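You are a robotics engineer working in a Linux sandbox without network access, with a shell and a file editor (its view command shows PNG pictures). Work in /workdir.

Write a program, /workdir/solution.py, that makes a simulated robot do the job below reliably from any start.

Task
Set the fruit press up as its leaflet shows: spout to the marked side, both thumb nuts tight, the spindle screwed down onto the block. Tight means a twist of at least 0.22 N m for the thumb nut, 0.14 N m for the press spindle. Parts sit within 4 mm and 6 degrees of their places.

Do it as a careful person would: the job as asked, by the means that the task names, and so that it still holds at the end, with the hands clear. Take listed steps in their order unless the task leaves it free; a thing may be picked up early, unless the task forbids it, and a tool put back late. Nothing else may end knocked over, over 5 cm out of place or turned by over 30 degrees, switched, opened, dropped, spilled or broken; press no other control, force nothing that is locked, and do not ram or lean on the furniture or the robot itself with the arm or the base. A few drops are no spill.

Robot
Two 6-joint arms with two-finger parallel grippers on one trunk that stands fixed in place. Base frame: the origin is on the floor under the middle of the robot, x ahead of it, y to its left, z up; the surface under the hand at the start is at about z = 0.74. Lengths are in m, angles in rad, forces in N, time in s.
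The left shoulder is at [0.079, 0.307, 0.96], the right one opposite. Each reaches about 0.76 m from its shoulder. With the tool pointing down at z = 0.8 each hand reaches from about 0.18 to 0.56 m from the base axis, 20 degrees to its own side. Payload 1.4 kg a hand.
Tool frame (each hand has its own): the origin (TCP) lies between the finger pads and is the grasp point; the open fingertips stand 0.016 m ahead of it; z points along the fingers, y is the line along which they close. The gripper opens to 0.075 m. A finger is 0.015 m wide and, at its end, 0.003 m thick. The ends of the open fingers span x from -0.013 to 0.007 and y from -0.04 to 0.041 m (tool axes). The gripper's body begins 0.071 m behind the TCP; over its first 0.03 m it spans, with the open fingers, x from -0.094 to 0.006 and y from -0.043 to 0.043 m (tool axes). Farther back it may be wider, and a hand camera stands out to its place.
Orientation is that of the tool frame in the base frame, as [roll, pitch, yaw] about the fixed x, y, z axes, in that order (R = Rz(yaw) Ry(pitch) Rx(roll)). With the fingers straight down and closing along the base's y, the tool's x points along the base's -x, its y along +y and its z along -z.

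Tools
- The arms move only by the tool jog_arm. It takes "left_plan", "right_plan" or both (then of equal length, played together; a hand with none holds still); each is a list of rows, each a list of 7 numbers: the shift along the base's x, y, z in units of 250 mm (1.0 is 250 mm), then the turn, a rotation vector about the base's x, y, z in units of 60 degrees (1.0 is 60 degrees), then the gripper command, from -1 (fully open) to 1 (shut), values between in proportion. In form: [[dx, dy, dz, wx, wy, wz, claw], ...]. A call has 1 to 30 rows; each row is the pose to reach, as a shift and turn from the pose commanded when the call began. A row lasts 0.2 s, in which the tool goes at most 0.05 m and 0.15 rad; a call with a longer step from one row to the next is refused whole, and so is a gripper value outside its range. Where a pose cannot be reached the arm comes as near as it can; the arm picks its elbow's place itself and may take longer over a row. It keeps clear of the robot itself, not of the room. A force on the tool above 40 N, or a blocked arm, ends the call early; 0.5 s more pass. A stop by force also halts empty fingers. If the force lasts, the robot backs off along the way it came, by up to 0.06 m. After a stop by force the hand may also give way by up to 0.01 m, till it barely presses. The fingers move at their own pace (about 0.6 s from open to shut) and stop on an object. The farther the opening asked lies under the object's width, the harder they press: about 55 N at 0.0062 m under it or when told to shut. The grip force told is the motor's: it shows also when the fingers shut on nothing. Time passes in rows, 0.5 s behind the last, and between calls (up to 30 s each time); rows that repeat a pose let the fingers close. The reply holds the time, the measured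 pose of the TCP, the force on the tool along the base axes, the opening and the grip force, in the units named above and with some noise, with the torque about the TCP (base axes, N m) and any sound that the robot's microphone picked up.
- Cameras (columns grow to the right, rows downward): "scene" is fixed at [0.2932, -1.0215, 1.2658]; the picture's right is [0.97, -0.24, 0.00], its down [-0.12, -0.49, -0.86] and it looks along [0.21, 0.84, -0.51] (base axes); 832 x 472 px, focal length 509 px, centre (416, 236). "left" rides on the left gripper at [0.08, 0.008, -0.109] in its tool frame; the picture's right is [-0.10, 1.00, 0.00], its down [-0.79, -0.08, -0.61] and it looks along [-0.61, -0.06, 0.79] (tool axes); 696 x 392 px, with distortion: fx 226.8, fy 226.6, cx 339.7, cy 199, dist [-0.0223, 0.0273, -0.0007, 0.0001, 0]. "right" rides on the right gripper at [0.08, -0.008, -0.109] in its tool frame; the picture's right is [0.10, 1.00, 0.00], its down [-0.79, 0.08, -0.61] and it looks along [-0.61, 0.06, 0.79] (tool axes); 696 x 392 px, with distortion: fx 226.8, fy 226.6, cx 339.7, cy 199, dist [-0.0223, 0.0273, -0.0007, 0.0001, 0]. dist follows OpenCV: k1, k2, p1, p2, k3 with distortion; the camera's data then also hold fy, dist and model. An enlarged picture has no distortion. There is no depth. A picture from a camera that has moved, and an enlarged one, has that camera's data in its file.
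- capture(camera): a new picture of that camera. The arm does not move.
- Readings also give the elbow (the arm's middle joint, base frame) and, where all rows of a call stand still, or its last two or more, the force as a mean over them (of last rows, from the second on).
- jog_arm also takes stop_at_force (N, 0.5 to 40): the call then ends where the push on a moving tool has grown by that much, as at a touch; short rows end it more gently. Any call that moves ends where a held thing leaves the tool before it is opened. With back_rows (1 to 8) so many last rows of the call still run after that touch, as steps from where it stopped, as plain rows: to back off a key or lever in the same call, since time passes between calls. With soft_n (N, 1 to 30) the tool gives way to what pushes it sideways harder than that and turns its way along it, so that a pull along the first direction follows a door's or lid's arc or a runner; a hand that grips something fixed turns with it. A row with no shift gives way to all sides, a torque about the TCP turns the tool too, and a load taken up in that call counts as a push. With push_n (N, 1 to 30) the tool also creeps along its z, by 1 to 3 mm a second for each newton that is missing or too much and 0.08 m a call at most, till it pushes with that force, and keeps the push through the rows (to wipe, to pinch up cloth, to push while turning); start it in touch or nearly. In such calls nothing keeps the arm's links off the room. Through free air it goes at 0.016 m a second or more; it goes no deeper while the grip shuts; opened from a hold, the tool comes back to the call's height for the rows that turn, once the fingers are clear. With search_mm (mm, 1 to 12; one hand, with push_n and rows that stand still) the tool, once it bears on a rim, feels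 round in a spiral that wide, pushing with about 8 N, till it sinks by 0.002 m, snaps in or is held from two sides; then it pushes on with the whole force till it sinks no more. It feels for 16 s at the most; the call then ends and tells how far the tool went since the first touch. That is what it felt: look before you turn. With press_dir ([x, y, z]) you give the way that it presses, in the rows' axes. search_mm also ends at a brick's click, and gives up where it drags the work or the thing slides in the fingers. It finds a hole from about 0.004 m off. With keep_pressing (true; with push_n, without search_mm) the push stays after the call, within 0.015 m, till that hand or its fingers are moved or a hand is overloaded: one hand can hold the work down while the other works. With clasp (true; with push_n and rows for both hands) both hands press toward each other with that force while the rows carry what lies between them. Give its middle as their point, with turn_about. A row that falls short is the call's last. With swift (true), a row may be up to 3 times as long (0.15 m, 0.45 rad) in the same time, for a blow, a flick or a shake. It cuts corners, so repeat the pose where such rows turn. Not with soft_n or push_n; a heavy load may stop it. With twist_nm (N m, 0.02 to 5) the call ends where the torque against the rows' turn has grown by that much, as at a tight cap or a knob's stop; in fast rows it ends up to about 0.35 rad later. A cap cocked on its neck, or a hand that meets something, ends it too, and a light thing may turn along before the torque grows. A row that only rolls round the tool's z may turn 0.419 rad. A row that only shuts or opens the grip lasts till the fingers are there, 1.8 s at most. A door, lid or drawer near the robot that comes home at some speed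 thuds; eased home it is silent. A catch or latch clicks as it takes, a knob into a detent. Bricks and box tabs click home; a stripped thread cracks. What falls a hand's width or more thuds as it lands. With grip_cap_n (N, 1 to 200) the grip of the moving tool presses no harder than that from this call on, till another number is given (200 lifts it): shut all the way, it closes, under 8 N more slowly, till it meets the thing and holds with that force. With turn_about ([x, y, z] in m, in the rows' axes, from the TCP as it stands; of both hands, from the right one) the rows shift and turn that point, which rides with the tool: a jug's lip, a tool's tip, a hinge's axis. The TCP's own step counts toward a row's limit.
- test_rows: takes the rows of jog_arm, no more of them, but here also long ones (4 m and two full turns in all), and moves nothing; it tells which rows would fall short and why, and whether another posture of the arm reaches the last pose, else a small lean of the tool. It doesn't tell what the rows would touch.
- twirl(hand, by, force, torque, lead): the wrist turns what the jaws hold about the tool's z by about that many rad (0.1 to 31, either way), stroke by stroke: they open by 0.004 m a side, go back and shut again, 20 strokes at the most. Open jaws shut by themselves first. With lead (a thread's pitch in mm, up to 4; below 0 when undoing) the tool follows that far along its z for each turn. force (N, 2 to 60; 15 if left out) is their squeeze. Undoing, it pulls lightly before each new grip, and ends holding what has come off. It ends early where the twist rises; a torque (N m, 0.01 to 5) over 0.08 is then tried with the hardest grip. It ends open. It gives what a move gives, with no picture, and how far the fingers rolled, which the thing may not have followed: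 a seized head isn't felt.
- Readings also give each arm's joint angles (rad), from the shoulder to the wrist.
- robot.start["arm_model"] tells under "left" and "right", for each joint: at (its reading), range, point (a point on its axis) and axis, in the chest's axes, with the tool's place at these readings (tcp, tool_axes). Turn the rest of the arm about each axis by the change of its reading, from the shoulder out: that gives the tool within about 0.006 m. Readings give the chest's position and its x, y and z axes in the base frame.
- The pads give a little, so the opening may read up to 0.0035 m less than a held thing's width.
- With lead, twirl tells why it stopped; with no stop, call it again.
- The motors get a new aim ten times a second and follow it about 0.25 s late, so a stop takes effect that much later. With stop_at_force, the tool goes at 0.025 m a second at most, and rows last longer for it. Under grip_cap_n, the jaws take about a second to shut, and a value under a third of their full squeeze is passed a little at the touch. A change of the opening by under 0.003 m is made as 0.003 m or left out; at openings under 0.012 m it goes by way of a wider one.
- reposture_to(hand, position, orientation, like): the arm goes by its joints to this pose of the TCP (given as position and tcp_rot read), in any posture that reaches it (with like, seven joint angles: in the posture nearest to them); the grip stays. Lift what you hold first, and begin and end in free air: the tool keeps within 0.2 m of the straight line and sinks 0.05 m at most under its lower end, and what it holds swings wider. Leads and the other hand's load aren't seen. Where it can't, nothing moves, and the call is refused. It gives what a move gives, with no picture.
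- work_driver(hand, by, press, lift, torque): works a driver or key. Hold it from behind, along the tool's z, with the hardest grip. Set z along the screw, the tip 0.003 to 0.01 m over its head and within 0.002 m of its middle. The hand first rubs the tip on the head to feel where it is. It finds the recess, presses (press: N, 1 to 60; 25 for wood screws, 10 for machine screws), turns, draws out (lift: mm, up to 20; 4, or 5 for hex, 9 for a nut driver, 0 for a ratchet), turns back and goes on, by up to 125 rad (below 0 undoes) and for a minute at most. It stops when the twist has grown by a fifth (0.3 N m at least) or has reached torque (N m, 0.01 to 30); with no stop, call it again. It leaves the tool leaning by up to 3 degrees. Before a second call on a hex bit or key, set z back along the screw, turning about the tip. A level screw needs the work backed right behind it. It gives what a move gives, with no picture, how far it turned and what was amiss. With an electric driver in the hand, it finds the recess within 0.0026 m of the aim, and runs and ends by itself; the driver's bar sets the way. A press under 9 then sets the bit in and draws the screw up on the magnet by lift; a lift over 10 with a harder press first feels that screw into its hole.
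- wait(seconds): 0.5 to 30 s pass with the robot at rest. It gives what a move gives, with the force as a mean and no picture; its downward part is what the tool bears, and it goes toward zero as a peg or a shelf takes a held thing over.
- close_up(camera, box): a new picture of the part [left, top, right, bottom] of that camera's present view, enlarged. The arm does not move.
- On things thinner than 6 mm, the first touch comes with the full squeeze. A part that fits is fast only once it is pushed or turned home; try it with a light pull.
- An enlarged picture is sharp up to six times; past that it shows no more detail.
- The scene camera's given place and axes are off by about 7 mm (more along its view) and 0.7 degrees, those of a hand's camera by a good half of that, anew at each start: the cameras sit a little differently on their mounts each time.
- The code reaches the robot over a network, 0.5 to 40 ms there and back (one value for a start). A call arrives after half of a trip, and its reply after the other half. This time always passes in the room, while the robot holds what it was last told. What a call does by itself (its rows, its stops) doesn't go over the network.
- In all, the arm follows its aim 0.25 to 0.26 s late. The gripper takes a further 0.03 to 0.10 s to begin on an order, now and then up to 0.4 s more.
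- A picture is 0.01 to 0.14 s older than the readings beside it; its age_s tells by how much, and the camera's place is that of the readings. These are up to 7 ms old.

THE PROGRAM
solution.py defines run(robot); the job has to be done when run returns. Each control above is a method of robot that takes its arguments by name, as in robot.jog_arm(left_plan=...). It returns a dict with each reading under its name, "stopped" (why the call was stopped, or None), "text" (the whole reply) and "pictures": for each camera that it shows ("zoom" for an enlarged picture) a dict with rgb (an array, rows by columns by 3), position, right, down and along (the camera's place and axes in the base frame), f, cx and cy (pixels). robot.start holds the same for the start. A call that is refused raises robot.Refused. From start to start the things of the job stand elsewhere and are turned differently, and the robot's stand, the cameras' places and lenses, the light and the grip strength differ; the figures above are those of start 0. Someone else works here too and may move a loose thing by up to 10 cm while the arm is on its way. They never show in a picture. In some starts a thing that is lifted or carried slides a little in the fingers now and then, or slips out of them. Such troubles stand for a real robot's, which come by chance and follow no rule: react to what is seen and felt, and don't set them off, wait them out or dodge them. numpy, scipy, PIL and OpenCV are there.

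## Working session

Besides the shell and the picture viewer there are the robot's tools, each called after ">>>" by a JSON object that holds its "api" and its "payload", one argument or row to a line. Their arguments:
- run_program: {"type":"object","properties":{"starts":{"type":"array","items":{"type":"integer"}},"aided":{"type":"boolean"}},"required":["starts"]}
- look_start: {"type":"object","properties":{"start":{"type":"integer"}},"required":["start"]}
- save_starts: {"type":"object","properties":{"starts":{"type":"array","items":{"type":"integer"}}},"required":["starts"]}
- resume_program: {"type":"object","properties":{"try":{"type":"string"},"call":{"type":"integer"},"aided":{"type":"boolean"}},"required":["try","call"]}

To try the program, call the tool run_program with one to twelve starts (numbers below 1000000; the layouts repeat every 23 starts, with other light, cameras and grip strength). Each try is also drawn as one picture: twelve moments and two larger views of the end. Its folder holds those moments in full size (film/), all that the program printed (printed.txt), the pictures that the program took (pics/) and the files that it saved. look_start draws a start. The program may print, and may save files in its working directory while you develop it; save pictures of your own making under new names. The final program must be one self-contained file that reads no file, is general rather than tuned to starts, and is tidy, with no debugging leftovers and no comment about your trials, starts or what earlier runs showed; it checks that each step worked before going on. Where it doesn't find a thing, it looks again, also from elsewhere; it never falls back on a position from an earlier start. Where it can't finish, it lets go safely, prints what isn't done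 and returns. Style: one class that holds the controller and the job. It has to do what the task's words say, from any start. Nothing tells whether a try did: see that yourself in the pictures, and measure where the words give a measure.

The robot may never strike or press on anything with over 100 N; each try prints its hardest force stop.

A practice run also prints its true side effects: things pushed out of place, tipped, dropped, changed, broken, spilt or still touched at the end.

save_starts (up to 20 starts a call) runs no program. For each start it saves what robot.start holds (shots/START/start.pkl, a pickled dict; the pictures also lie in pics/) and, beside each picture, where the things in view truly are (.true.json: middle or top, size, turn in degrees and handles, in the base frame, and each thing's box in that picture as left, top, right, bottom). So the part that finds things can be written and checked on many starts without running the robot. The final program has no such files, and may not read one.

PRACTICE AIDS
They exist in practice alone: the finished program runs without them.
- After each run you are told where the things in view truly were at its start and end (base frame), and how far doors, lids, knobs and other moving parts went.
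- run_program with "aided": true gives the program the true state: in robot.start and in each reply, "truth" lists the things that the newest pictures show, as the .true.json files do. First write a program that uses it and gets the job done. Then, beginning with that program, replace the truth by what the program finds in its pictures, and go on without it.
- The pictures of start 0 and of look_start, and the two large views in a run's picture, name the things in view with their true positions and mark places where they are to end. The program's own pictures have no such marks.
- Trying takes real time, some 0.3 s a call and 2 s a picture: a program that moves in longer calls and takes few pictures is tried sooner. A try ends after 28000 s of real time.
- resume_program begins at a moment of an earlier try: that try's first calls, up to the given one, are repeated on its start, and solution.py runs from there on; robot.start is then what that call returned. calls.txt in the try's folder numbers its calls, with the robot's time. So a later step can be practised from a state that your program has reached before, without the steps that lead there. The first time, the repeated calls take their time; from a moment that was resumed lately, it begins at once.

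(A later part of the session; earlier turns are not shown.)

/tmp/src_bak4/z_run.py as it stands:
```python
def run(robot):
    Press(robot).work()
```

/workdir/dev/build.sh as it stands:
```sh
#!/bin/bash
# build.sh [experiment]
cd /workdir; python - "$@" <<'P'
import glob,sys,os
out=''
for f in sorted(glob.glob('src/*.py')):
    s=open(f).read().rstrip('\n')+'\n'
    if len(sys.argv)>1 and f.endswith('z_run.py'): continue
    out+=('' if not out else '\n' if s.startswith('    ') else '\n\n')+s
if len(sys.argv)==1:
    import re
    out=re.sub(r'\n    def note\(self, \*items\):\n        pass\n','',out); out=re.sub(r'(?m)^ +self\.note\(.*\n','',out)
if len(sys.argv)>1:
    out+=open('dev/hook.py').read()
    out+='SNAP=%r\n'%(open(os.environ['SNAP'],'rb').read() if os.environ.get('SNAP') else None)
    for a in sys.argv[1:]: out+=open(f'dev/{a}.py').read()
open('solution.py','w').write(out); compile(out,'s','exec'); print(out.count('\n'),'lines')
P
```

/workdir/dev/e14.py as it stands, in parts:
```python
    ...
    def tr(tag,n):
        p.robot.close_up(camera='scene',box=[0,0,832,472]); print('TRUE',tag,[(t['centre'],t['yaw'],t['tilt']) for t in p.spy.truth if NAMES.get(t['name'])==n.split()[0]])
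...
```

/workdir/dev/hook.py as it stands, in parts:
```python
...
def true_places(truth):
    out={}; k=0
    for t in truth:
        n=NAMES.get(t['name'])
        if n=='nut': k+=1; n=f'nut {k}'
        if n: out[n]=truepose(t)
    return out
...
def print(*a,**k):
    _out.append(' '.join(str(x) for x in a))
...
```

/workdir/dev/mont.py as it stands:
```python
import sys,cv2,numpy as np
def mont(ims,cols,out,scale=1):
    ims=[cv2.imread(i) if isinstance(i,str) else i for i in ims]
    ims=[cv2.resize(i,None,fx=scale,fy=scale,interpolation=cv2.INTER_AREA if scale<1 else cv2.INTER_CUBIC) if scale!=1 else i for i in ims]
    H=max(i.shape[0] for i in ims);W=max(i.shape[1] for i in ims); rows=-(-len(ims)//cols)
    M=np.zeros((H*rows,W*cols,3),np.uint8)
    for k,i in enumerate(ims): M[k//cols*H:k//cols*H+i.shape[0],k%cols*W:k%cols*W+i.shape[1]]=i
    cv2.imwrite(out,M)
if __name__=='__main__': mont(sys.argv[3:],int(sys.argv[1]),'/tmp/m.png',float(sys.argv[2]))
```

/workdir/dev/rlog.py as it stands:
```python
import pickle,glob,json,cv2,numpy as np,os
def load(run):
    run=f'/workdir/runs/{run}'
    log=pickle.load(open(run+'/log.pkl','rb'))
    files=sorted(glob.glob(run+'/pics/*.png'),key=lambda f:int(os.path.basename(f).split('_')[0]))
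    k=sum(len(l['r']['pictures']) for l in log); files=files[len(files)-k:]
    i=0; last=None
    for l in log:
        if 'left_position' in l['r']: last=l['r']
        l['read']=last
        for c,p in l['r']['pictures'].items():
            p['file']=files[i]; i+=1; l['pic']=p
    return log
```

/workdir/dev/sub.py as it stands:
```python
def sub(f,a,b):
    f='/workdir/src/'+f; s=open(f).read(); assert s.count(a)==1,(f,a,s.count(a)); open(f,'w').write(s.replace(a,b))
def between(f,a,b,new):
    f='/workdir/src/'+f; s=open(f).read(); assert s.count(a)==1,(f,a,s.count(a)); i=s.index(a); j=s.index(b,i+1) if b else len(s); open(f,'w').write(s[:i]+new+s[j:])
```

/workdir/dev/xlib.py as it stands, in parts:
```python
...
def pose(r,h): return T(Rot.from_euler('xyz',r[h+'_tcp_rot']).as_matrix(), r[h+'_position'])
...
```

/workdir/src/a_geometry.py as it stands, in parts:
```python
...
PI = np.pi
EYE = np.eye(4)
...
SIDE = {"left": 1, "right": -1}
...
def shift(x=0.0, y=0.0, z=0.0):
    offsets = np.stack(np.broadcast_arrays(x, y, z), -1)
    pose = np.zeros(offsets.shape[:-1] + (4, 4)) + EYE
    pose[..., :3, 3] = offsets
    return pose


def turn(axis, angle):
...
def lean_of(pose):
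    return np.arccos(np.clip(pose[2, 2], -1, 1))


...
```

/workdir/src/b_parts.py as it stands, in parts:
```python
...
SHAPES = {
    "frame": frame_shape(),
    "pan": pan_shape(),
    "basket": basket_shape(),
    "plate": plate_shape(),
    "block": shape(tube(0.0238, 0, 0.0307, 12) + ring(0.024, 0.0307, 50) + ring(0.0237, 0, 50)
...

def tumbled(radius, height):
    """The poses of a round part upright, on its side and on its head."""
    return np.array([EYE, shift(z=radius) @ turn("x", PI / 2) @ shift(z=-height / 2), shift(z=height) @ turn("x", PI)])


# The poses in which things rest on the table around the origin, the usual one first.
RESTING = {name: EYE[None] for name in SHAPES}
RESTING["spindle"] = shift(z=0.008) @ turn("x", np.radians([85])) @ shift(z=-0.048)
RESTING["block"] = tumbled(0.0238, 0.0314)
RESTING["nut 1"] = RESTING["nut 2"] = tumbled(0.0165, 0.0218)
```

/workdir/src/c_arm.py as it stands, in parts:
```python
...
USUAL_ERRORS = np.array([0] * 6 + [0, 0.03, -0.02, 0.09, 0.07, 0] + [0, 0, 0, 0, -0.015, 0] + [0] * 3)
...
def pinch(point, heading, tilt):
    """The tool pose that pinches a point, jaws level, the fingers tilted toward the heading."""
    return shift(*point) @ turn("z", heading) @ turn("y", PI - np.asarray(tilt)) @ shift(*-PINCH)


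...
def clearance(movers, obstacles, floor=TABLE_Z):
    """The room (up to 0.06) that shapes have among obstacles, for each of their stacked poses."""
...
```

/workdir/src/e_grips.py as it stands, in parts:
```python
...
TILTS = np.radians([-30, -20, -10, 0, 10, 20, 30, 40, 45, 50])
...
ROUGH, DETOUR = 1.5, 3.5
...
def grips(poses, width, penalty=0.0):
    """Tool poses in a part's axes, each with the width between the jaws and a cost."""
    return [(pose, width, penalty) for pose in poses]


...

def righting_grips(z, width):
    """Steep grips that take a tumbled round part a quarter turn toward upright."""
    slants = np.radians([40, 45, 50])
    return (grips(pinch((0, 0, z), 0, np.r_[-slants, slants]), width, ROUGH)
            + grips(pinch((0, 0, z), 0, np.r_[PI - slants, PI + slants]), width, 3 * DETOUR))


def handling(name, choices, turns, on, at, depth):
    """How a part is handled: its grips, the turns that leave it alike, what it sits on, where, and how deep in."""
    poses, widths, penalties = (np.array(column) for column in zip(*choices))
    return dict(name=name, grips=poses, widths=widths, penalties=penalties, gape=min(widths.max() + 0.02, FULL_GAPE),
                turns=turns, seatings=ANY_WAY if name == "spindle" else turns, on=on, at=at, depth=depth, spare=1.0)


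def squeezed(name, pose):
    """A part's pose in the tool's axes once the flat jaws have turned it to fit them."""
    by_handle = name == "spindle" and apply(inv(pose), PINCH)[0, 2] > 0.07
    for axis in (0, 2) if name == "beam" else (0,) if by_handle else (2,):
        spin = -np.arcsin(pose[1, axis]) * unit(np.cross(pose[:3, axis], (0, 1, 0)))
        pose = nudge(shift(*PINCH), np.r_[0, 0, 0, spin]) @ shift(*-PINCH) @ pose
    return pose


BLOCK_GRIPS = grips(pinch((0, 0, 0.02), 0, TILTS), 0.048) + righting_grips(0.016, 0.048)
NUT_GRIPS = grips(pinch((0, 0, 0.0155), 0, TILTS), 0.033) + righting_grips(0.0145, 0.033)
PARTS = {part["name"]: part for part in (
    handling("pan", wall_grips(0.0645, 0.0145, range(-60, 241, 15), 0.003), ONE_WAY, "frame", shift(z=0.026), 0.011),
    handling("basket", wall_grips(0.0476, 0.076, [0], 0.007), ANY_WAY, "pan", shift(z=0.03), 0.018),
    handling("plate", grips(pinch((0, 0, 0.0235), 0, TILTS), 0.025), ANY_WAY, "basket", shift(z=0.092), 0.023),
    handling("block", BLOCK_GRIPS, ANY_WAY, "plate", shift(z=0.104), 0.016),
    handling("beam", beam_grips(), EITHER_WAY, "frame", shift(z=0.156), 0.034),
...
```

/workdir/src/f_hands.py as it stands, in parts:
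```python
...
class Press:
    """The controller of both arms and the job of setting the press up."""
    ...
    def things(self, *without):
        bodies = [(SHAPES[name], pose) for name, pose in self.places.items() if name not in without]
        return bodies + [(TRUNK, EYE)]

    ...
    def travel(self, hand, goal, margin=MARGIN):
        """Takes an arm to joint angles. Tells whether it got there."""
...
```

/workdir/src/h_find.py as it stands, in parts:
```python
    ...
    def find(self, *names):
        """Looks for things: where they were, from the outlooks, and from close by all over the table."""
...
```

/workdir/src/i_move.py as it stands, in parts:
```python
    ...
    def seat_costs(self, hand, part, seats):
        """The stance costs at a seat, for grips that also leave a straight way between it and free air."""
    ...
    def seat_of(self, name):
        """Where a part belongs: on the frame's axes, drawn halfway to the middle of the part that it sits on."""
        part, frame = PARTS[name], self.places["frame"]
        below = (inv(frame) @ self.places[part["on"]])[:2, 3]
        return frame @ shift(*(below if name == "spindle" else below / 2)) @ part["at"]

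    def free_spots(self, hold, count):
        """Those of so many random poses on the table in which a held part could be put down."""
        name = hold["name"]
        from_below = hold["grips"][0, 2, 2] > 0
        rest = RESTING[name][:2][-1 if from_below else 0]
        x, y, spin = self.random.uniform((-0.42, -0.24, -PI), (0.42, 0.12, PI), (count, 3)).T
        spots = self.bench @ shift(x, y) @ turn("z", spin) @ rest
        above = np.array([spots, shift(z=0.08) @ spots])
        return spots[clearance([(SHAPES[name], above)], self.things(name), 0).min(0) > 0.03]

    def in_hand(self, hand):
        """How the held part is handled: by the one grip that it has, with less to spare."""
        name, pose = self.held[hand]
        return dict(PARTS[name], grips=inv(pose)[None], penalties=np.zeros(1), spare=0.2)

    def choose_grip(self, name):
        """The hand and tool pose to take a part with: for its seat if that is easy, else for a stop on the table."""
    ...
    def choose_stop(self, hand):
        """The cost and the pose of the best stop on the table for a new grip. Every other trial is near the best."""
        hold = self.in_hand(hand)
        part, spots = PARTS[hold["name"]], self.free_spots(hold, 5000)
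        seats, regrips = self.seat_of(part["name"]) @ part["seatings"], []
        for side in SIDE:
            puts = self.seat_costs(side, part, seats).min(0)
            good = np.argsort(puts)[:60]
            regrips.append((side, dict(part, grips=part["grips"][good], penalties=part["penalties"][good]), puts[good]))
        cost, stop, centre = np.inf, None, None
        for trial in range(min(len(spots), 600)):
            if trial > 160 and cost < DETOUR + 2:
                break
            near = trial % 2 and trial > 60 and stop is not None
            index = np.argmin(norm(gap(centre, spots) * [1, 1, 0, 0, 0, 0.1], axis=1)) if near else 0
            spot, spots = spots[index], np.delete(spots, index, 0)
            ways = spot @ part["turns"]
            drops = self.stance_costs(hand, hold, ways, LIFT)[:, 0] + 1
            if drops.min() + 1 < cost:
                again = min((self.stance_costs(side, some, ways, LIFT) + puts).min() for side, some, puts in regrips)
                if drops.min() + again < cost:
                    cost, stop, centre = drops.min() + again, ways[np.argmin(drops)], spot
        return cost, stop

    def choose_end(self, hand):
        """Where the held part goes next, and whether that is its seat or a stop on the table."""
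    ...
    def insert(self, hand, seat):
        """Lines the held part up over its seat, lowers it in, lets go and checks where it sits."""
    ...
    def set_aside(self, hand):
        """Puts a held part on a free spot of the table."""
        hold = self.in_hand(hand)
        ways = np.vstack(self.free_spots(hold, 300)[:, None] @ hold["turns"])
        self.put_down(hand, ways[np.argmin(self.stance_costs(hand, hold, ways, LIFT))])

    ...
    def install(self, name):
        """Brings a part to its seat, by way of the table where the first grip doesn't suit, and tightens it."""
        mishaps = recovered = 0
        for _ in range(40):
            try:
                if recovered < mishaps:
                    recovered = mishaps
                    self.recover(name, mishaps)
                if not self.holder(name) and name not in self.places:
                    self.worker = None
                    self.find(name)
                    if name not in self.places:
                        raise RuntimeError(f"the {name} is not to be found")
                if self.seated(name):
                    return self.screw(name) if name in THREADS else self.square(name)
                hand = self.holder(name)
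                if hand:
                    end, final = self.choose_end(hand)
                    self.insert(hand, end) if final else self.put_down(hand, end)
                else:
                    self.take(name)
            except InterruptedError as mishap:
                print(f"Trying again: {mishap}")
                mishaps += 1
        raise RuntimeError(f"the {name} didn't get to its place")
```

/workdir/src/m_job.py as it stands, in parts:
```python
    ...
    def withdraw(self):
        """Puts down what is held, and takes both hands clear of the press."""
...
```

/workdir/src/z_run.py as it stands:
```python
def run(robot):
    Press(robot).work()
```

```bash
cd /workdir; cat dev/e14.py; cat dev/devp.py; cat dev/hook.py; cat dev/e10.py; ls runs | tail -8
```

```text
def run(robot):
    p=Dev(robot); rng=np.random.default_rng(int(abs(robot.start['left_position'][1])*1e4))
    class Done(Exception): pass
    def ins(hand,seat): print('WOULD INSERT',p.held[hand][0],p.vs(p.held[hand][0],p.tool(hand)@p.held[hand][1]),'lean',round(lean_of(p.tool(hand)@p.held[hand][1]),2)); p.set_aside(hand); raise Done()
    def tr(tag,n):
        p.robot.close_up(camera='scene',box=[0,0,832,472]); print('TRUE',tag,[(t['centre'],t['yaw'],t['tilt']) for t in p.spy.truth if NAMES.get(t['name'])==n.split()[0]])
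    try:
        p.find_frame(); p.find(*list(LOOKS)[1:]); p.fence=(.5,-1); p.insert=ins
        for n in ('block','nut 1','block','nut 2'):
            try:
                for k in range(3):
                    try: p.take(n); break
                    except InterruptedError as e: print('x',e); p.recover(n,1); p.find(n)
                h=p.holder(n); hold=p.in_hand(h); S=p.free_spots(hold,600); T=shift(z=rng.uniform(.05,.12))@S@hold['grips'][0]
                T=nudge(T,np.c_[np.zeros((len(T),3)),T[:,:3,1]*rng.choice([-1,1],len(T))[:,None]*1.15]); q=p.joints_for(h,T)
                ok=(slack(q)>.2)&(clearance(p.arm(h,q),p.things())>.045)&(T[:,2,2]<-.3)&(T[:,0,3]>.36)
                p.travel(h,q[ok][0]); p.jaws(h,FULL_GAPE); p.lose(h); p.back_off(h); tr('dropped '+n,n)
                p.install(n)
            except Done: tr('after '+n,n)
            except RuntimeError as e: print('Giving up',e); tr('after '+n,n)
            flush()
    except Exception: print(traceback.format_exc())
    finally:
        for l in _out:
            if l.startswith(('Trying','Giving','Traceback','TRUE','WOULD')): _print(l[:150] if l[:5]!='Trace' else l[-300:])
        p.done(1)
class Dev(Press):
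    def __init__(s,robot):
        s.spy=Spy(robot); d=pickle.loads(SNAP) if SNAP else {}
        if d: s.spy.start=dict(robot.start); s.spy.start['pictures']=d['lenses']; s.spy.n=d.pop('n')
        Press.__init__(s,s.spy); s.t0=time.time(); s.__dict__.update(d)
        s.spy.extra=lambda: dict(places=dict(s.places),errors=dict(s.errors),mounts=dict(s.mounts),reading={k:v for k,v in s.reading.items() if k not in('pictures','text','arm_model')},held=dict(s.held))
    def true(s,name,near):
        c=[truepose(t) for t in s.spy.truth if NAMES.get(t['name'])==name.split()[0]]
        return min(c,key=lambda P:norm(P[:3,3]-near[:3,3])) if c else None
    def vs(s,name,pose):
        T=s.true(name,pose); F=s.true('frame',EYE)
        if F is not None: s.F=F
        if T is None or not hasattr(s,'F'): return ''
        return 'vs true '+str(mm(gap(T,s.F@inv(s.places['frame'])@pose)))
    def note(s,what,*a):
        head=f'[{s.spy.n} {s.spy.t:.0f}s] {what}'
        if what in('look','bearing','gauge','hold'):
            h,n,g,p,sc=a; s.spy.log[-1].update(tag=what,fit=(n,g,p,sc)); print(head,h,n,round(sc,2),mm(gap(g,p)),s.vs(n,p) if what in('gauge','look') else '')
        elif what=='scan':
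            h,n,pt,p,sc,sh=a; s.spy.log[-1].update(tag=what,fit=(n,p,p,sc)); print(head,h,n,round(sc,2),round(sh,2),p[:3,3],s.vs(n,p) if 'frame' in s.places and sc>.5 else '')
        elif what=='plan':
            n,b=a; T=b[2]; print(head,n,b[1],'cost',round(b[0],2),'final' if b[4] else f'stage {b[3][:2,3]}','tilt',round(np.degrees(np.arccos(np.clip(-T[2,2],-1,1)))),'heading',round(np.degrees(np.arctan2(T[1,1],T[0,1]))-90),'at',apply(inv(s.places[n])@T,PINCH)[0] if n in s.places else '')
        elif what=='miss': h=[h for h in SIDE if s.held[h]][0]; print(head,a[0],mm(a[1]),'F',s.reading[h+'_contact_force'],s.vs(a[0],s.tool(h)@s.held[h][1]))
        elif what=='seated': print(head,a[0],None if a[1] is None else (mm(gap(a[2],a[1])),s.vs(a[0],a[1]),'z',round(float(a[1][2,3]-.74),4)))
        else: print(head,*[round(float(x),4) if isinstance(x,float) else x for x in a])
    def seeded(s):
        s.places=true_places(s.spy.truth); F=s.F=s.places['frame']
        for y in np.arange(.21,.4,.01):
            Lf=F@shift(.05,y,0)
            if clearance([(SHAPES[n],p) for n,p in s.places.items()],[(SHAPES['leaflet'],Lf)],0)>.015: break
        s.places['leaflet']=Lf
        for h in SIDE:
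            s.travel(h,np.array([0,-.5,1.7,1.5,0,0])); print('fingers',s.find_fingers(h)); s.park(h)
        for h in SIDE: s.learn_arm(h)
        print('frame',mm(gap(F,s.places['frame']))); D=s.places['frame']@inv(F)
        s.places={k:v if k=='frame' else D@v for k,v in s.places.items()}
    KEEP=('places','sights','held','gape','errors','mounts','first_joints','aims','F','random')
    def snap(s,label=''):
        d={k:getattr(s,k) for k in s.KEEP if hasattr(s,k)}; d['lenses']={h:{k:(v if k!='rgb' else np.zeros(v.shape[:2]+(0,))) for k,v in p.items()} for h,p in s.lenses.items()}
        d['n']=s.spy.n; pickle.dump(d,open(f'snap{s.spy.n}.pkl','wb')); print('SNAP',s.spy.n,label); flush()
    def done(s,tail=0):
        print('real',round(time.time()-s.t0),'sim',s.spy.t,'calls',s.spy.n,'in calls',round(sum(l['real'] for l in s.spy.log))); s.spy.save(); flush(tail)


import pickle, time, traceback
np.set_printoptions(precision=4, suppress=True, linewidth=200)
NAMES={'slatted press basket':'basket','juice pan':'pan','pressing plate':'plate','packing block':'block','cross beam':'beam','thumb nut':'nut','spindle rest':'rest','press spindle':'spindle','press frame':'frame'}
def truepose(t):
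    c=np.array(t['centre'],float); Y=turn('z',np.radians(t['yaw']))
    if t['name']=='press spindle': return shift(*c)@Y@turn('x',np.radians(t['tilt']))@shift(z=-.048)
    c[2]-=t['size'][2]/2
    if t['tilt']==0: c[2]=t['foot_top_z'][0]
    return shift(*c)@Y@shift(y=.016*(t['name']=='juice pan'))
class Spy:
    def __init__(s,robot):
        s.robot=robot; s.start=robot.start; s.Refused=robot.Refused; s.log=[]; s.tag=None; s.truth=robot.start.get('truth',[]); s.n=0; s.extra=None; s.t=0
    def __getattr__(s,name):
        def f(**k):
            t=time.time(); r=getattr(s.robot,name)(**k); s.n+=1
            e={a:b for a,b in r.items() if a!='pictures'}; e['pictures']={c:{a:b for a,b in p.items() if a!='rgb'} for c,p in r.get('pictures',{}).items()}
            s.log.append(dict(n=s.n,name=name,tag=s.tag,args=k,r=e,real=time.time()-t,extra=s.extra() if s.extra and name=='close_up' else None))
            if r.get('truth'): s.truth=r['truth']
            if 'time_s' in r: s.t=r['time_s']
            if r.get('stopped'): print(f'  [{s.n}] stopped:',r['stopped'])
            for line in r.get('text','').split('\n'):
                if name not in('close_up','capture') and not line.startswith(('left_','right_','time_s','chest','truth','left joints','right joints','stops so far','stopped in')) and line.strip(): print(f'  [{s.n}] text:',line[:300])
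            return r
        return f
    def save(s): pickle.dump(s.log,open('log.pkl','wb'))
def true_places(truth):
    out={}; k=0
    for t in truth:
        n=NAMES.get(t['name'])
        if n=='nut': k+=1; n=f'nut {k}'
        if n: out[n]=truepose(t)
    return out
def mm(g): return np.round(np.r_[g[:3]*1000,np.degrees(g[3:])],1).tolist()
_print=print; _out=[]
def print(*a,**k):
    _out.append(' '.join(str(x) for x in a))
def flush(tail=0):
    open('dev.txt','w').write('\n'.join(_out)+'\n')
    for l in (_out[-tail:] if tail else []): _print(l[:200])
def run(robot):
    p=Dev(robot); inst=p.install
    def install(n):
        print('INSTALL',n); inst(n); flush()
    p.install=install
    try: p.work()
    except Exception: print(traceback.format_exc())
    finally:
        for l in _out:
            if l.startswith(('Trying','Giving','Traceback','The press','While')): _print(l[:150] if l[:5]!='Trace' else l[-300:])
        p.done(1)
024_start54
024_start55
024_start56
024_start58
025_start26
025_start30
025_start31
025_start32
```

```bash
cd /workdir; cat dev/lib.py; cat dev/t11.py; for s in 26 30 31 32; do echo == $s; grep -E "plan|took|DROP|drop|Trying|Giving|Error|no place" runs/025_start$s/dev.txt | cut -c1-170 | head -30; done
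```

```text
import glob,sys,os,pickle,json,time
import numpy as np
np.set_printoptions(precision=4,suppress=True,linewidth=170)
def source(upto='z'):
    return '\n\n'.join(open(f).read().rstrip('\n')+'\n' for f in sorted(glob.glob('/workdir/src/*.py')) if os.path.basename(f)[0]<=upto)
exec(compile(source(),'sol','exec'))
from rlog import load
from mont import mont
def readpose(r,h): return rigid(Rotation.from_euler('xyz',r[h+'_tcp_rot']).as_matrix(), r[h+'_position'])
CAM0={h:rigid(np.array([[-0.0974*s,-0.787,-0.6092],[0.9953,-0.077*s,-0.0597*s],[0,-0.6122,0.7907]]),(0.0801,0.0079*s,-0.109)) for h,s in SIDE.items()}
for h in CAM0: CAM0[h][:3,:3]=Rotation.from_matrix(CAM0[h][:3,:3]).as_matrix()
def loadpic(l):
    p=dict(l['pic']); p['rgb']=cv2.imread(p['file'])[...,::-1].copy()
    if 'dist' in p:
        K=np.array([[p['f'],0,p['cx']-.5],[0,p['fy'],p['cy']-.5],[0,0,1]]); K2=K.copy(); K2[1,1]=p['f']; p['rgb']=cv2.undistort(p['rgb'],K,np.array(p['dist'],float),None,K2)
    p['tensors']={}; p['features']=features(p['rgb']); p['hand']=l['args']['camera']; p['read']=l['read']; p['centre']=np.array([p['cx'],p['cy']])-.5
    p['pose']=rigid(np.array([p['right'],p['down'],p['along']],float).T,p['position'])
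    if p['hand']!='scene': p['pose']=readpose(l['read'],p['hand'])@CAM0[p['hand']]
    return p
def draw(pic,items,bodies=(),k=2,crop=True,r=16):
    im=cv2.resize(np.ascontiguousarray(pic['rgb'][...,::-1]),None,fx=k,fy=k,interpolation=cv2.INTER_CUBIC); allp=[]
    for j,(form,pose) in enumerate(items):
        _,uv,_=outline(pic,form,pose,list(bodies)+[it for i,it in enumerate(items) if i!=j]); uv=(uv+.5)*k-.5; allp.append(uv)
        for p in uv: cv2.circle(im,(int(p[0]*16),int(p[1]*16)),r,[(255,255,0),(0,255,0),(255,0,255)][j%3],-1,cv2.LINE_AA,4)
    allp=np.vstack(allp)
    if crop and len(allp):
        a=np.maximum(allp.min(0)-25,0).astype(int); b=(allp.max(0)+25).astype(int); im=im[a[1]:b[1],a[0]:b[0]]
    return im
def truepose(t):
    c=np.array(t['centre'],float); Y=turn('z',np.radians(t['yaw']))
    if t['name']=='press spindle': return shift(*c)@Y@turn('x',np.radians(t['tilt']))@shift(z=-.048)
    c[2]=t['foot_top_z'][0]
    return shift(*c)@Y@shift(y=.016*(t['name']=='juice pan'))
def bundle(pics,Ms,make,par,free,rounds=4,L=4,bodies=lambda i:(),sig=1.0):
    for it in range(rounds):
        sh=make(par); A=np.zeros((len(free),)*2); b=np.zeros(len(free)); sc=[]
        shs=[make({**par,k:par[k]+1e-5}) for k in free]
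        for i,pic in enumerate(pics):
            Ms[i],_,s=match([pic],sh,Ms[i],spread(.01,.01,.1,.1),bodies(i),widths=(L,3,2)); sc.append(s); M=Ms[i]
            eye=pic['pose'][:3,3]; e=apply(inv(M),eye)[0]
            q,uv,nrm=outline(pic,sh,M,bodies(i)); allq=apply(M,contours(sh,e)[0])
            idx=[np.argmin(norm(allq-x,axis=1)) for x in q]
            Jp=np.array([((project(pic,apply(M,contours(s2,e)[0][idx]))-uv)*nrm).sum(1)/1e-5 for s2 in shs]).T
            pos,st=crossings(pic,uv,nrm,L+2)
            local=apply(inv(pic['pose']),q)
            g=(np.c_[nrm,-(nrm*local[:,:2]).sum(1)/local[:,2]]*pic['f']/local[:,2:])@pic['pose'][:3,:3].T; J=np.c_[g,np.cross(q-M[:3,3],g)]
            w=st*np.exp(-.5*(pos/sig)**2); w=w/(w.sum(1)+.15)[:,None]; W=w.sum(1); y=(w*pos).sum(1)
            Hi=inv(J.T@(J*W[:,None])+np.eye(6)*1); B=Jp.T@(J*W[:,None])
            A+=Jp.T@(Jp*W[:,None])-B@Hi@B.T; b+=Jp.T@y-B@Hi@J.T@y
        d=np.linalg.solve(A+np.eye(len(free))/.001**2,b)*1.3
        for k,v in zip(free,d): par[k]+=v
    print({k:round(float(v)*1000,2) for k,v in par.items()},np.round(sc,2))
    return par
def spypic(l):
    p=dict(l['pic']); p['rgb']=cv2.imread(p['file'])[...,::-1].copy(); p['tensors']={}; p['features']=features(p['rgb']); p['hand']=h=l['args']['camera']
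    p['centre']=np.array([p['cx'],p['cy']])-.5; p['x']=x=l['extra']; p['tag']=l['tag']; p['n']=l['n']; p['truth']=l['r'].get('truth')
    p['q']=solve(h,readpose(x['reading'],h)); e=x['errors'][h]
    p['tool']=true_links(h,p['q'],e)[-1] if len(e)>15 else links(h,p['q']+sagged(h,p['q'],e))[-1]; p['pose']=p['tool']@nudge(EYE,np.r_[0,0,0,e[-3:]])@x['mounts'][h]
    return p
exec(open('/workdir/dev/hook.py').read().split('_print=print')[0])
import types
def restore(run,n=None):
    L=load(run); st=int(run.split('start')[1])
    l=[l for l in L if l['extra'] and (n is None or l['n']<=n)][-1]; x=l['extra']
    start=dict(x['reading']); start['pictures']={h:dict(json.load(open(f'/workdir/runs/{run}/pics/000_{h}.json')),rgb=np.zeros((392,696,3))) for h in SIDE}
    P=Press(types.SimpleNamespace(start=start)); P.places=dict(x['places']); P.errors=dict(x['errors']); P.mounts=dict(x['mounts']); P.held=dict(x['held'])
    P.gape={h:start[h+'_grip_width'] for h in SIDE}
    return P,L
from lib import *
import types
T=json.load(open('truth.json'))
only=os.environ.get('ONLY','').split(',')
for st in map(int,sys.argv[1:]):
    start=pickle.load(open(f'../shots/{st}/start.pkl','rb')); P=Press(types.SimpleNamespace(start=start)); P.errors={h:USUAL_ERRORS for h in SIDE}
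    P.places=true_places(T[str(st)]); P.places.setdefault('frame',shift(.495,-.25,.74)@turn('z',-PI/2)); P.bench=P.places['frame']; P.fence=(.5,-1); out=[]; t=time.time(); cost=[]
    for y in np.arange(.21,.4,.01):
        Lf=P.places['frame']@shift(.05,y,0)
        if clearance([(SHAPES[n],p) for n,p in P.places.items()],[(SHAPES['leaflet'],Lf)],0)>.015: break
    P.places['leaflet']=Lf; out.append(f'y{y:.2f}')
    P.note=lambda w,n,b: cost.append(b[0])
    for n in PARTS:
        if n not in P.places or (only[0] and n not in only): P.places[n]=P.seat_of(n); continue
        o=n+':'
        for k in range(5):
            try:
                c=P.choose_grip(n)
                if c is None and n=='beam':
                    Tl,pull=P.choose_tow(P.nearer_first(P.places[n])[0]); o+=f'TOW{cost[-1]:.1f} '; P.places[n]=pull@P.places[n]; continue
                if c is None: raise RuntimeError
                h,Tl=c
            except RuntimeError as e: o+='FAIL'; P.places[n]=P.seat_of(n); break
            o+=f'{h[0]}{cost[-1]:.1f}/{np.degrees(np.arccos(-Tl[2,2])):.0f} '
            P.held[h]=(n,squeezed(n,inv(Tl)@P.places.pop(n)))
            try: b,final=P.choose_end(h); o+=f'({cost[-1]:.1f}) '
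            except RuntimeError as e: o+='FAIL2'; final=True
            P.held[h]=None; P.places[n]=b
            if final and n in THREADS:
                try: w=P.sweep(n); o+=f'S{w[0][0]}{np.degrees(w[1]):.0f}/{np.degrees(w[3]):.0f}/{cost[-1]:.1f} '
                except RuntimeError: o+='FAILS'
            if final: break
        out.append(o)
    print(st,' '.join(out),round(time.time()-t),flush=True)
== 26
[83 124s] plan block left cost 1.32 final tilt 50 heading -8 at [-0.   -0.    0.02]
[92 138s] took left block 0.0464
TRUE dropped block [([0.296, 0.475, 0.756], 95.0, 180)]
[112 175s] plan block left cost 9.77 final tilt 41 heading 90 at [-0.    -0.     0.016]
[122 188s] took left block 0.0464
Giving up there is no place for the block
[126 191s] plan nut 1 left cost 1.96 final tilt 50 heading -61 at [ 0.     -0.      0.0155]
[141 222s] plan nut 1 left cost 2.33 final tilt 50 heading -60 at [ 0.     -0.      0.0155]
[151 245s] plan nut 1 left cost 2.16 final tilt 51 heading -60 at [ 0.     -0.      0.0155]
KeyError: None
== 30
[91 120s] plan block left cost 1.53 final tilt 50 heading -36 at [-0.    0.    0.02]
[101 134s] took left block 0.0462
TRUE dropped block [([0.484, 0.464, 0.763], 34.0, 90)]
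[117 161s] plan block left cost 9.45 final tilt 40 heading -57 at [-0.    -0.     0.016]
[123 170s] took left block 0.047
[126 173s] plan block left cost 4.15 stage [0.4717 0.3287] tilt 41 heading -83 at 
[133 185s] plan block left cost 2.32 final tilt 40 heading -81 at [-0.    0.    0.02]
[142 198s] took left block 0.0469
[145 201s] plan block left cost 0.84 final tilt 51 heading -71 at 
[157 221s] plan nut 1 right cost 1.9 final tilt 45 heading -69 at [0.     0.     0.0155]
[169 238s] took right nut 1 0.0317
TRUE dropped nut 1 [([0.521, -0.371, 0.756], 136.0, 90), ([0.428, -0.455, 0.793], -99.0, 0)]
[189 274s] plan nut 1 left cost inf final tilt 90 heading -220 at [-0.      0.      0.0155]
Giving up no hand can reach the nut 1
[190 274s] plan block left cost 1.53 final tilt 50 heading 23 at [-0.    0.    0.02]
[201 289s] took left block 0.0469
TRUE dropped block [([0.48, 0.286, 0.756], 109.0, 180)]
[217 313s] plan block left cost 9.6 final tilt 41 heading 30 at [-0.     0.     0.016]
[223 320s] took left block 0.0461
Giving up there is no place for the block
[227 323s] plan nut 2 right cost 1.61 final tilt 30 heading 21 at [ 0.     -0.      0.0155]
[240 341s] took right nut 2 0.0315
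    p.travel(h,q[ok][0]); p.jaws(h,FULL_GAPE); p.lose(h); p.back_off(h); tr('dropped '+n,n)
IndexError: index 0 is out of bounds for axis 0 with size 0
== 31
[177 165s] plan block right cost 1.16 final tilt 45 heading -10 at [ 0.   -0.    0.02]
[187 180s] took right block 0.0469
TRUE dropped block [([0.224, 0.121, 0.756], 160.0, 0)]
[222 233s] plan block right cost 1.39 final tilt 30 heading -32 at [-0.   -0.    0.02]
[233 251s] took right block 0.0469
[236 254s] plan block right cost 0.63 final tilt 29 heading -214 at 
[250 276s] plan nut 1 right cost 1.64 final tilt 40 heading -28 at [-0.      0.      0.0155]
[260 292s] took right nut 1 0.0317
TRUE dropped nut 1 [([0.437, -0.514, 0.751], -47.0, 0), ([0.457, -0.665, 0.793], -88.0, 0)]
[276 317s] plan nut 1 right cost 1.48 final tilt 30 heading -62 at [-0.      0.      0.0155]
[284 326s] took right nut 1 0.0317
[287 329s] plan nut 1 right cost 0.71 final tilt 31 heading 18 at 
[303 354s] plan block right cost 1.04 final tilt 30 heading -110 at [-0.   -0.    0.02]
[312 369s] took right block 0.0469
TRUE dropped block [([0.327, 0.069, 0.764], 129.0, 90)]
[329 402s] plan block left cost 10.36 final tilt 40 heading 39 at [-0.     0.     0.016]
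[342 417s] took left block 0.0459
Giving up there is no place for the block
[347 421s] plan nut 2 right cost 2.04 final tilt 40 heading -43 at [-0.      0.      0.0155]
[356 439s] took right nut 2 0.0327
TRUE dropped nut 2 [([0.295, 0.098, 0.751], 96.0, 0), ([0.421, -0.542, 0.751], 0.0, 0)]
[371 462s] plan nut 2 right cost 1.48 final tilt 31 heading -75 at [0.     0.     0.0155]
[379 471s] took right nut 2 0.0317
[382 474s] plan nut 2 right cost 0.7 final tilt 31 heading -7 at 
== 32
[93 125s] plan block left cost 0.92 final tilt 30 heading -69 at [-0.   -0.    0.02]
[106 144s] took left block 0.0468
TRUE dropped block [([0.451, 0.28, 0.756], 113.0, 180)]
[122 169s] plan block left cost 9.56 final tilt 40 heading 60 at [-0.     0.     0.016]
[129 180s] took left block 0.047
Giving up there is no place for the block
[133 183s] plan nut 1 right cost 1.89 final tilt 40 heading -75 at [-0.     -0.      0.0155]
[143 200s] took right nut 1 0.0316
TRUE dropped nut 1 [([0.487, -0.672, 0.754], 99.0, 53), ([0.399, -0.404, 0.793], -60.0, 0)]
Trying again: something holds the left hand up
Trying again: something holds the left hand up
Trying again: something holds the left hand up
Trying again: something holds the left hand up
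Trying again: something holds the left hand up
Trying again: something holds the left hand up
Trying again: something holds the left hand up
Trying again: something holds the left hand up
Trying again: something holds the left hand up
Trying again: something holds the left hand up
Trying again: something holds the left hand up
Trying again: something holds the left hand up
Trying again: something holds the left hand up
Trying again: something holds the left hand up
Trying again: something holds the left hand up
Trying again: something holds the left hand up
Trying again: something holds the left hand up
Trying again: something holds the left hand up
Trying again: something holds the left hand up
Trying again: something holds the left hand up
Trying again: something holds the left hand up
```

```bash
cd /workdir; cp -r src /tmp/src_bak5; cat dev/sub.py; cat > /tmp/ed.py <<'E'
import sys; sys.path.insert(0,'/workdir/dev')
from sub import *
sub('b_parts','''

def tumbled(radius, height):
    """The poses of a round part upright, on its side and on its head."""
    return np.array([EYE, shift(z=radius) @ turn("x", PI / 2) @ shift(z=-height / 2), shift(z=height) @ turn("x", PI)])


# The poses in which things rest on the table around the origin, the usual one first.
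''','''
# The poses in which things rest on the table around the origin. A block that fell may lie on its side or its head.
''')
sub('b_parts','''RESTING["block"] = tumbled(0.0238, 0.0314)
RESTING["nut 1"] = RESTING["nut 2"] = tumbled(0.0165, 0.0218)
''','''RESTING["block"] = shift(z=[0.0157, 0.0238, 0.0157]) @ turn("x", np.array([0, PI / 2, PI])) @ shift(z=-0.0157)
''')
between('e_grips','def righting_grips','def handling','''def block_grips():
    """Grips from above, and steep grips that take a tumbled block a quarter turn toward upright."""
    steep = [(0.018, 50, ROUGH), (0.024, -40, ROUGH), (0.013, -130, 3 * DETOUR), (0.007, 140, 3 * DETOUR)]
    return (grips(pinch((0, 0, 0.02), 0, TILTS), 0.048)
            + [(pinch((0, 0, z), 0, np.radians(tilt)), 0.048, penalty) for z, tilt, penalty in steep])


''')
sub('e_grips','''BLOCK_GRIPS = grips(pinch((0, 0, 0.02), 0, TILTS), 0.048) + righting_grips(0.016, 0.048)
NUT_GRIPS = grips(pinch((0, 0, 0.0155), 0, TILTS), 0.033) + righting_grips(0.0145, 0.033)
''','''NUT_GRIPS = grips(pinch((0, 0, 0.0155), 0, TILTS), 0.033)
''')
sub('e_grips','BLOCK_GRIPS','block_grips()')
E
sed -n 1,30p dev/sub.py
```

```text
def sub(f,a,b):
    f='/workdir/src/'+f; s=open(f).read(); assert s.count(a)==1,(f,a,s.count(a)); open(f,'w').write(s.replace(a,b))
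def between(f,a,b,new):
    f='/workdir/src/'+f; s=open(f).read(); assert s.count(a)==1,(f,a,s.count(a)); i=s.index(a); j=s.index(b,i+1) if b else len(s); open(f,'w').write(s[:i]+new+s[j:])
def sub(f,a,b):
    f='/workdir/src/'+f; s=open(f).read(); assert s.count(a)==1,(f,a,s.count(a)); open(f,'w').write(s.replace(a,b))
def between(f,a,b,new):
    f='/workdir/src/'+f; s=open(f).read(); assert s.count(a)==1,(f,a,s.count(a)); i=s.index(a); j=s.index(b,i+1) if b else len(s); open(f,'w').write(s[:i]+new+s[j:])
```

```bash
cd /workdir; sed -i "s/'b_parts'/'b_parts.py'/g; s/'e_grips'/'e_grips.py'/g" /tmp/ed.py; cat >> /tmp/ed.py <<'E'
between('i_move.py','    def free_spots','    def in_hand','''    def free_spots(self, name, rest, count):
        """Those of so many random spots on the table where a part could be put down to rest in this pose."""
        x, y, spin = self.random.uniform((-0.42, -0.24, -PI), (0.42, 0.12, PI), (count, 3)).T
        spots = self.bench @ shift(x, y) @ turn("z", spin) @ rest
        above = np.array([spots, shift(z=0.08) @ spots])
        return spots[clearance([(SHAPES[name], above)], self.things(name), 0).min(0) > 0.03]

''')
sub('i_move.py','''        part, spots = PARTS[hold["name"]], self.free_spots(hold, 5000)
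        seats, regrips = self.seat_of(part["name"]) @ part["seatings"], []
        for side in SIDE:
            puts = self.seat_costs(side, part, seats).min(0)
''','''        name, part, regrips = hold["name"], PARTS[hold["name"]], []
        on_side = name == "block" and hold["grips"][0, 2, 2] > 0
        spots = self.free_spots(name, RESTING[name][int(on_side)], 5000)
        for side in SIDE:
            puts = np.minimum(self.seat_costs(side, part, self.seat_of(name) @ part["seatings"]).min(0), 3 * DETOUR)
''')
sub('i_move.py','''        ways = np.vstack(self.free_spots(hold, 300)[:, None] @ hold["turns"])
''','''        spots = np.vstack([self.free_spots(hold["name"], rest, 300) for rest in RESTING[hold["name"]]])
        ways = np.vstack(spots[:, None] @ hold["turns"])
''')
sub('i_move.py','''                mishaps += 1
        raise''','''                mishaps += 1
                if mishaps > 12:
                    break
        raise''')
E
python /tmp/ed.py; cat > dev/t16.py <<'E'
from lib import *
import types
T=json.load(open('truth.json')); rng=np.random.default_rng(1)
for st in map(int,sys.argv[1:]):
    start=pickle.load(open(f'../shots/{st}/start.pkl','rb')); P=Press(types.SimpleNamespace(start=start)); P.errors={h:USUAL_ERRORS for h in SIDE}
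    P.places=true_places(T[str(st)]); P.places.setdefault('frame',shift(.495,-.25,.74)@turn('z',-PI/2)); P.bench=P.places['frame']; P.fence=(.5,-1); cost=[]
    for y in np.arange(.21,.4,.01):
        Lf=P.places['frame']@shift(.05,y,0)
        if clearance([(SHAPES[n],p) for n,p in P.places.items()],[(SHAPES['leaflet'],Lf)],0)>.015: break
    P.places['leaflet']=Lf
    P.note=lambda w,n,b: cost.append(b[0])
    for n in ('pan','basket','plate'): P.places[n]=P.seat_of(n)
    n='block'; home=P.places[n]
    for r in (1,1,2):
        while True:
            B=shift(*(home[:2,3]+rng.normal(0,.04,2)),.74)@turn('z',rng.uniform(-PI,PI))@RESTING[n][r]
            if clearance([(SHAPES[n],B)],P.things(n),0)>.01: break
        P.places[n]=B; o=f'{st} rest{r} {B[:2,3].round(2)} '; t=time.time()
        for k in range(6):
            c=P.choose_grip(n)
            if c is None: o+='FAIL'; break
            h,Tl=c; o+=f'{h[0]}{cost[-1]:.1f}/{np.degrees(np.arccos(-Tl[2,2])):.0f} '
            P.held[h]=(n,squeezed(n,inv(Tl)@P.places.pop(n)))
            try: b,final=P.choose_end(h); o+=f'({cost[-1]:.1f} lean{np.degrees(lean_of(b)):.0f}) '
            except RuntimeError as e: o+='FAIL2'; final=True; b=B
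            P.held[h]=None; P.places[n]=b
            if final: break
        print(o,round(time.time()-t),flush=True)
E
cd dev; export OMP_NUM_THREADS=1; (timeout 560 python t16.py 0 2 3 4 5 6 > /tmp/a.txt 2>&1 & timeout 560 python t16.py 7 8 9 10 11 12 > /tmp/b.txt 2>&1; wait); cat /tmp/a.txt /tmp/b.txt
```

```text
0 rest1 [0.58 0.24] l4.8/50 (3.5 lean0) r1.7/30 (1.2 lean0)  26
0 rest1 [0.51 0.27] l2.4/40 (1.5 lean0)  2
0 rest2 [0.54 0.24] l9.5/50 (4.2 lean90) l2.3/40 (1.5 lean0)  6
2 rest1 [0.35 0.13] l9.4/50 (4.2 lean90) l2.5/40 (1.2 lean0)  5
2 rest1 [0.33 0.11] FAIL 1
2 rest2 [0.37 0.12] r9.4/50 (4.1 lean90) r2.2/40 (1.2 lean0)  5
3 rest1 [0.66 0.28] l9.4/50 (4.2 lean90) l2.3/40 (1.2 lean0)  5
3 rest1 [0.69 0.33] FAIL 1
3 rest2 [0.6  0.21] l9.4/50 (3.9 lean90) l2.0/40 (1.2 lean0)  5
4 rest1 [0.37 0.06] l2.2/40 (1.3 lean0)  1
4 rest1 [0.37 0.16] l9.6/50 (3.5 lean90) r2.0/40 (1.2 lean0)  6
4 rest2 [0.37 0.15] r9.4/50 (3.9 lean90) r2.0/40 (1.2 lean0)  6
5 rest1 [0.18 0.59] FAIL 2
5 rest1 [0.15 0.59] FAIL 1
5 rest2 [0.12 0.59] l9.5/40 (4.2 lean90) l2.4/40 (1.3 lean0)  6
6 rest1 [0.46 0.2 ] l9.4/50 (3.6 lean90) r2.0/40 (1.2 lean0)  6
6 rest1 [0.44 0.22] l9.5/50 (3.6 lean90) r2.0/40 (1.2 lean0)  6
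6 rest2 [0.49 0.16] l9.5/50 (4.1 lean90) l2.3/40 (1.5 lean0)  6
7 rest1 [0.57 0.28] l4.8/50 (1.5 lean0)  1
7 rest1 [0.5  0.31] l2.2/40 (1.2 lean0)  2
7 rest2 [0.53 0.28] l9.5/50 (3.9 lean90) l2.1/40 (1.2 lean0)  6
8 rest1 [ 0.63 -0.09] FAIL 1
8 rest1 [ 0.66 -0.1 ] FAIL 1
8 rest2 [ 0.61 -0.06] r9.5/50 (3.9 lean90) r2.1/40 (1.2 lean0)  6
9 rest1 [ 0.33 -0.  ] l9.4/50 (3.7 lean90) r2.1/40 (1.2 lean0)  7
9 rest1 [0.43 0.05] l2.4/40 (1.5 lean0)  1
9 rest2 [0.44 0.14] r9.5/50 (3.9 lean90) r2.0/40 (1.2 lean0)  6
10 rest1 [0.36 0.12] l2.4/40 (1.5 lean0)  1
10 rest1 [0.41 0.05] r5.3/52 (2.4 lean0)  1
10 rest2 [0.38 0.06] r9.5/50 (3.9 lean90) r2.0/40 (1.2 lean0)  5
11 rest1 [0.55 0.3 ] l9.3/50 (4.2 lean90) r2.6/40 (1.2 lean0)  6
11 rest1 [0.57 0.31] l9.3/50 (4.1 lean90) l2.3/40 (1.2 lean0)  6
11 rest2 [0.57 0.33] l9.4/50 (3.9 lean90) l2.1/40 (1.2 lean0)  6
12 rest1 [ 0.31 -0.06] FAIL 1
12 rest1 [0.28 0.  ] l4.4/40 (3.3 lean0) r1.7/30 (1.1 lean0)  29
12 rest2 [ 0.35 -0.02] l9.5/50 (13.3 lean90) l4.3/40 (3.3 lean0) r1.7/30 (1.1 lean0)  36
```

```bash
cd /workdir; cat > /tmp/ed.py <<'E'
import sys; sys.path.insert(0,'/workdir/dev')
from sub import *
between('e_grips.py','def block_grips','def handling','''def block_grips():
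    """Grips from above. For a tumbled block: steep ones that tip it a quarter turn, and ones on its faces."""
    steep = [(0.018, 50, ROUGH), (0.024, -40, ROUGH), (0.013, -130, 3 * DETOUR), (0.007, 140, 3 * DETOUR)]
    faces = shift(z=0.0157) @ turn("x", np.array([-PI, PI]) / 2) @ pinch((0, 0, 0), 0, 0)
    return (grips(pinch((0, 0, 0.02), 0, TILTS), 0.048) + grips(faces, 0.031, 3 * DETOUR)
            + [(pinch((0, 0, z), 0, np.radians(tilt)), 0.048, penalty) for z, tilt, penalty in steep])


''')
sub('e_grips.py','''    for axis in (0, 2) if name == "beam" else (0,) if by_handle else (2,):
''','''    by_faces = name == "block" and abs(pose[1, 2]) > 0.7
    for axis in (0, 2) if name == "beam" else (0,) if by_handle else (0, 1) if by_faces else (2,):
''')
sub('i_move.py','''hold["grips"][0, 2, 2] > 0
''','''hold["grips"][0, 2, 2] > -0.3
''')
E
python /tmp/ed.py; cd dev; export OMP_NUM_THREADS=1; (timeout 560 python t16.py 0 2 3 4 5 6 > /tmp/a.txt 2>&1 & timeout 560 python t16.py 7 8 9 10 11 12 > /tmp/b.txt 2>&1; wait); cat /tmp/a.txt /tmp/b.txt | grep rest1
```

```text
0 rest1 [0.58 0.24] l4.8/50 (3.5 lean0) r1.7/30 (1.2 lean0)  22
0 rest1 [0.51 0.27] l2.4/40 (1.5 lean0)  1
2 rest1 [0.35 0.13] l9.2/15 (3.4 lean90) l2.0/40 (1.2 lean0)  7
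2 rest1 [0.33 0.11] l9.2/0 (3.4 lean90) l2.0/40 (1.2 lean0)  7
3 rest1 [0.66 0.28] l9.4/50 (4.2 lean90) l2.3/40 (1.2 lean0)  5
3 rest1 [0.69 0.33] l9.6/45 (3.4 lean90) l2.0/40 (1.2 lean0)  7
4 rest1 [0.37 0.06] l2.2/40 (1.3 lean0)  1
4 rest1 [0.37 0.16] l9.2/0 (3.6 lean90) l2.1/40 (1.3 lean0)  8
5 rest1 [0.18 0.59] l9.2/0 (3.5 lean90) l2.1/40 (1.3 lean0)  7
5 rest1 [0.15 0.59] l9.2/0 (3.5 lean90) l2.1/40 (1.3 lean0)  9
6 rest1 [0.46 0.2 ] l9.2/15 (3.7 lean90) l2.3/40 (1.5 lean0)  6
6 rest1 [0.44 0.22] l9.2/0 (3.6 lean90) r2.1/40 (1.2 lean0)  7
7 rest1 [0.57 0.28] l4.8/50 (1.5 lean0)  1
7 rest1 [0.5  0.31] l2.2/40 (1.2 lean0)  1
8 rest1 [ 0.63 -0.09] FAIL 1
8 rest1 [ 0.66 -0.1 ] FAIL 1
9 rest1 [ 0.33 -0.  ] r9.2/0 (3.5 lean90) r2.0/40 (1.2 lean0)  7
9 rest1 [0.43 0.05] l2.4/40 (1.5 lean0)  1
10 rest1 [0.36 0.12] l2.4/40 (1.5 lean0)  1
10 rest1 [0.41 0.05] r5.3/52 (2.4 lean0)  1
11 rest1 [0.55 0.3 ] l9.3/50 (4.2 lean90) r2.6/40 (1.2 lean0)  7
11 rest1 [0.57 0.31] l9.3/50 (4.1 lean90) l2.3/40 (1.2 lean0)  7
12 rest1 [ 0.31 -0.06] r9.2/15 (3.5 lean90) r2.0/40 (1.2 lean0)  8
12 rest1 [0.28 0.  ] l4.4/40 (3.3 lean0) r1.7/30 (1.1 lean0)  28
```

```bash
cd /workdir; python - <<'E'
s=open('dev/e14.py').read()
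s=s.replace("for n in ('block','nut 1','block','nut 2'):","for n in ('block',)*4:")
s=s.replace("except RuntimeError as e: print('Giving up',e); tr('after '+n,n)","except RuntimeError as e: print('Giving up',e); p.withdraw(); tr('after '+n,n); p.find(n)")
s=s.replace("p.travel(h,q[ok][0]);","p.travel(h,q[ok][0]) if ok.any() else 0;")
open('dev/e14.py','w').write(s)
E
dev/build.sh devp e14
```

```text
1967 lines
```

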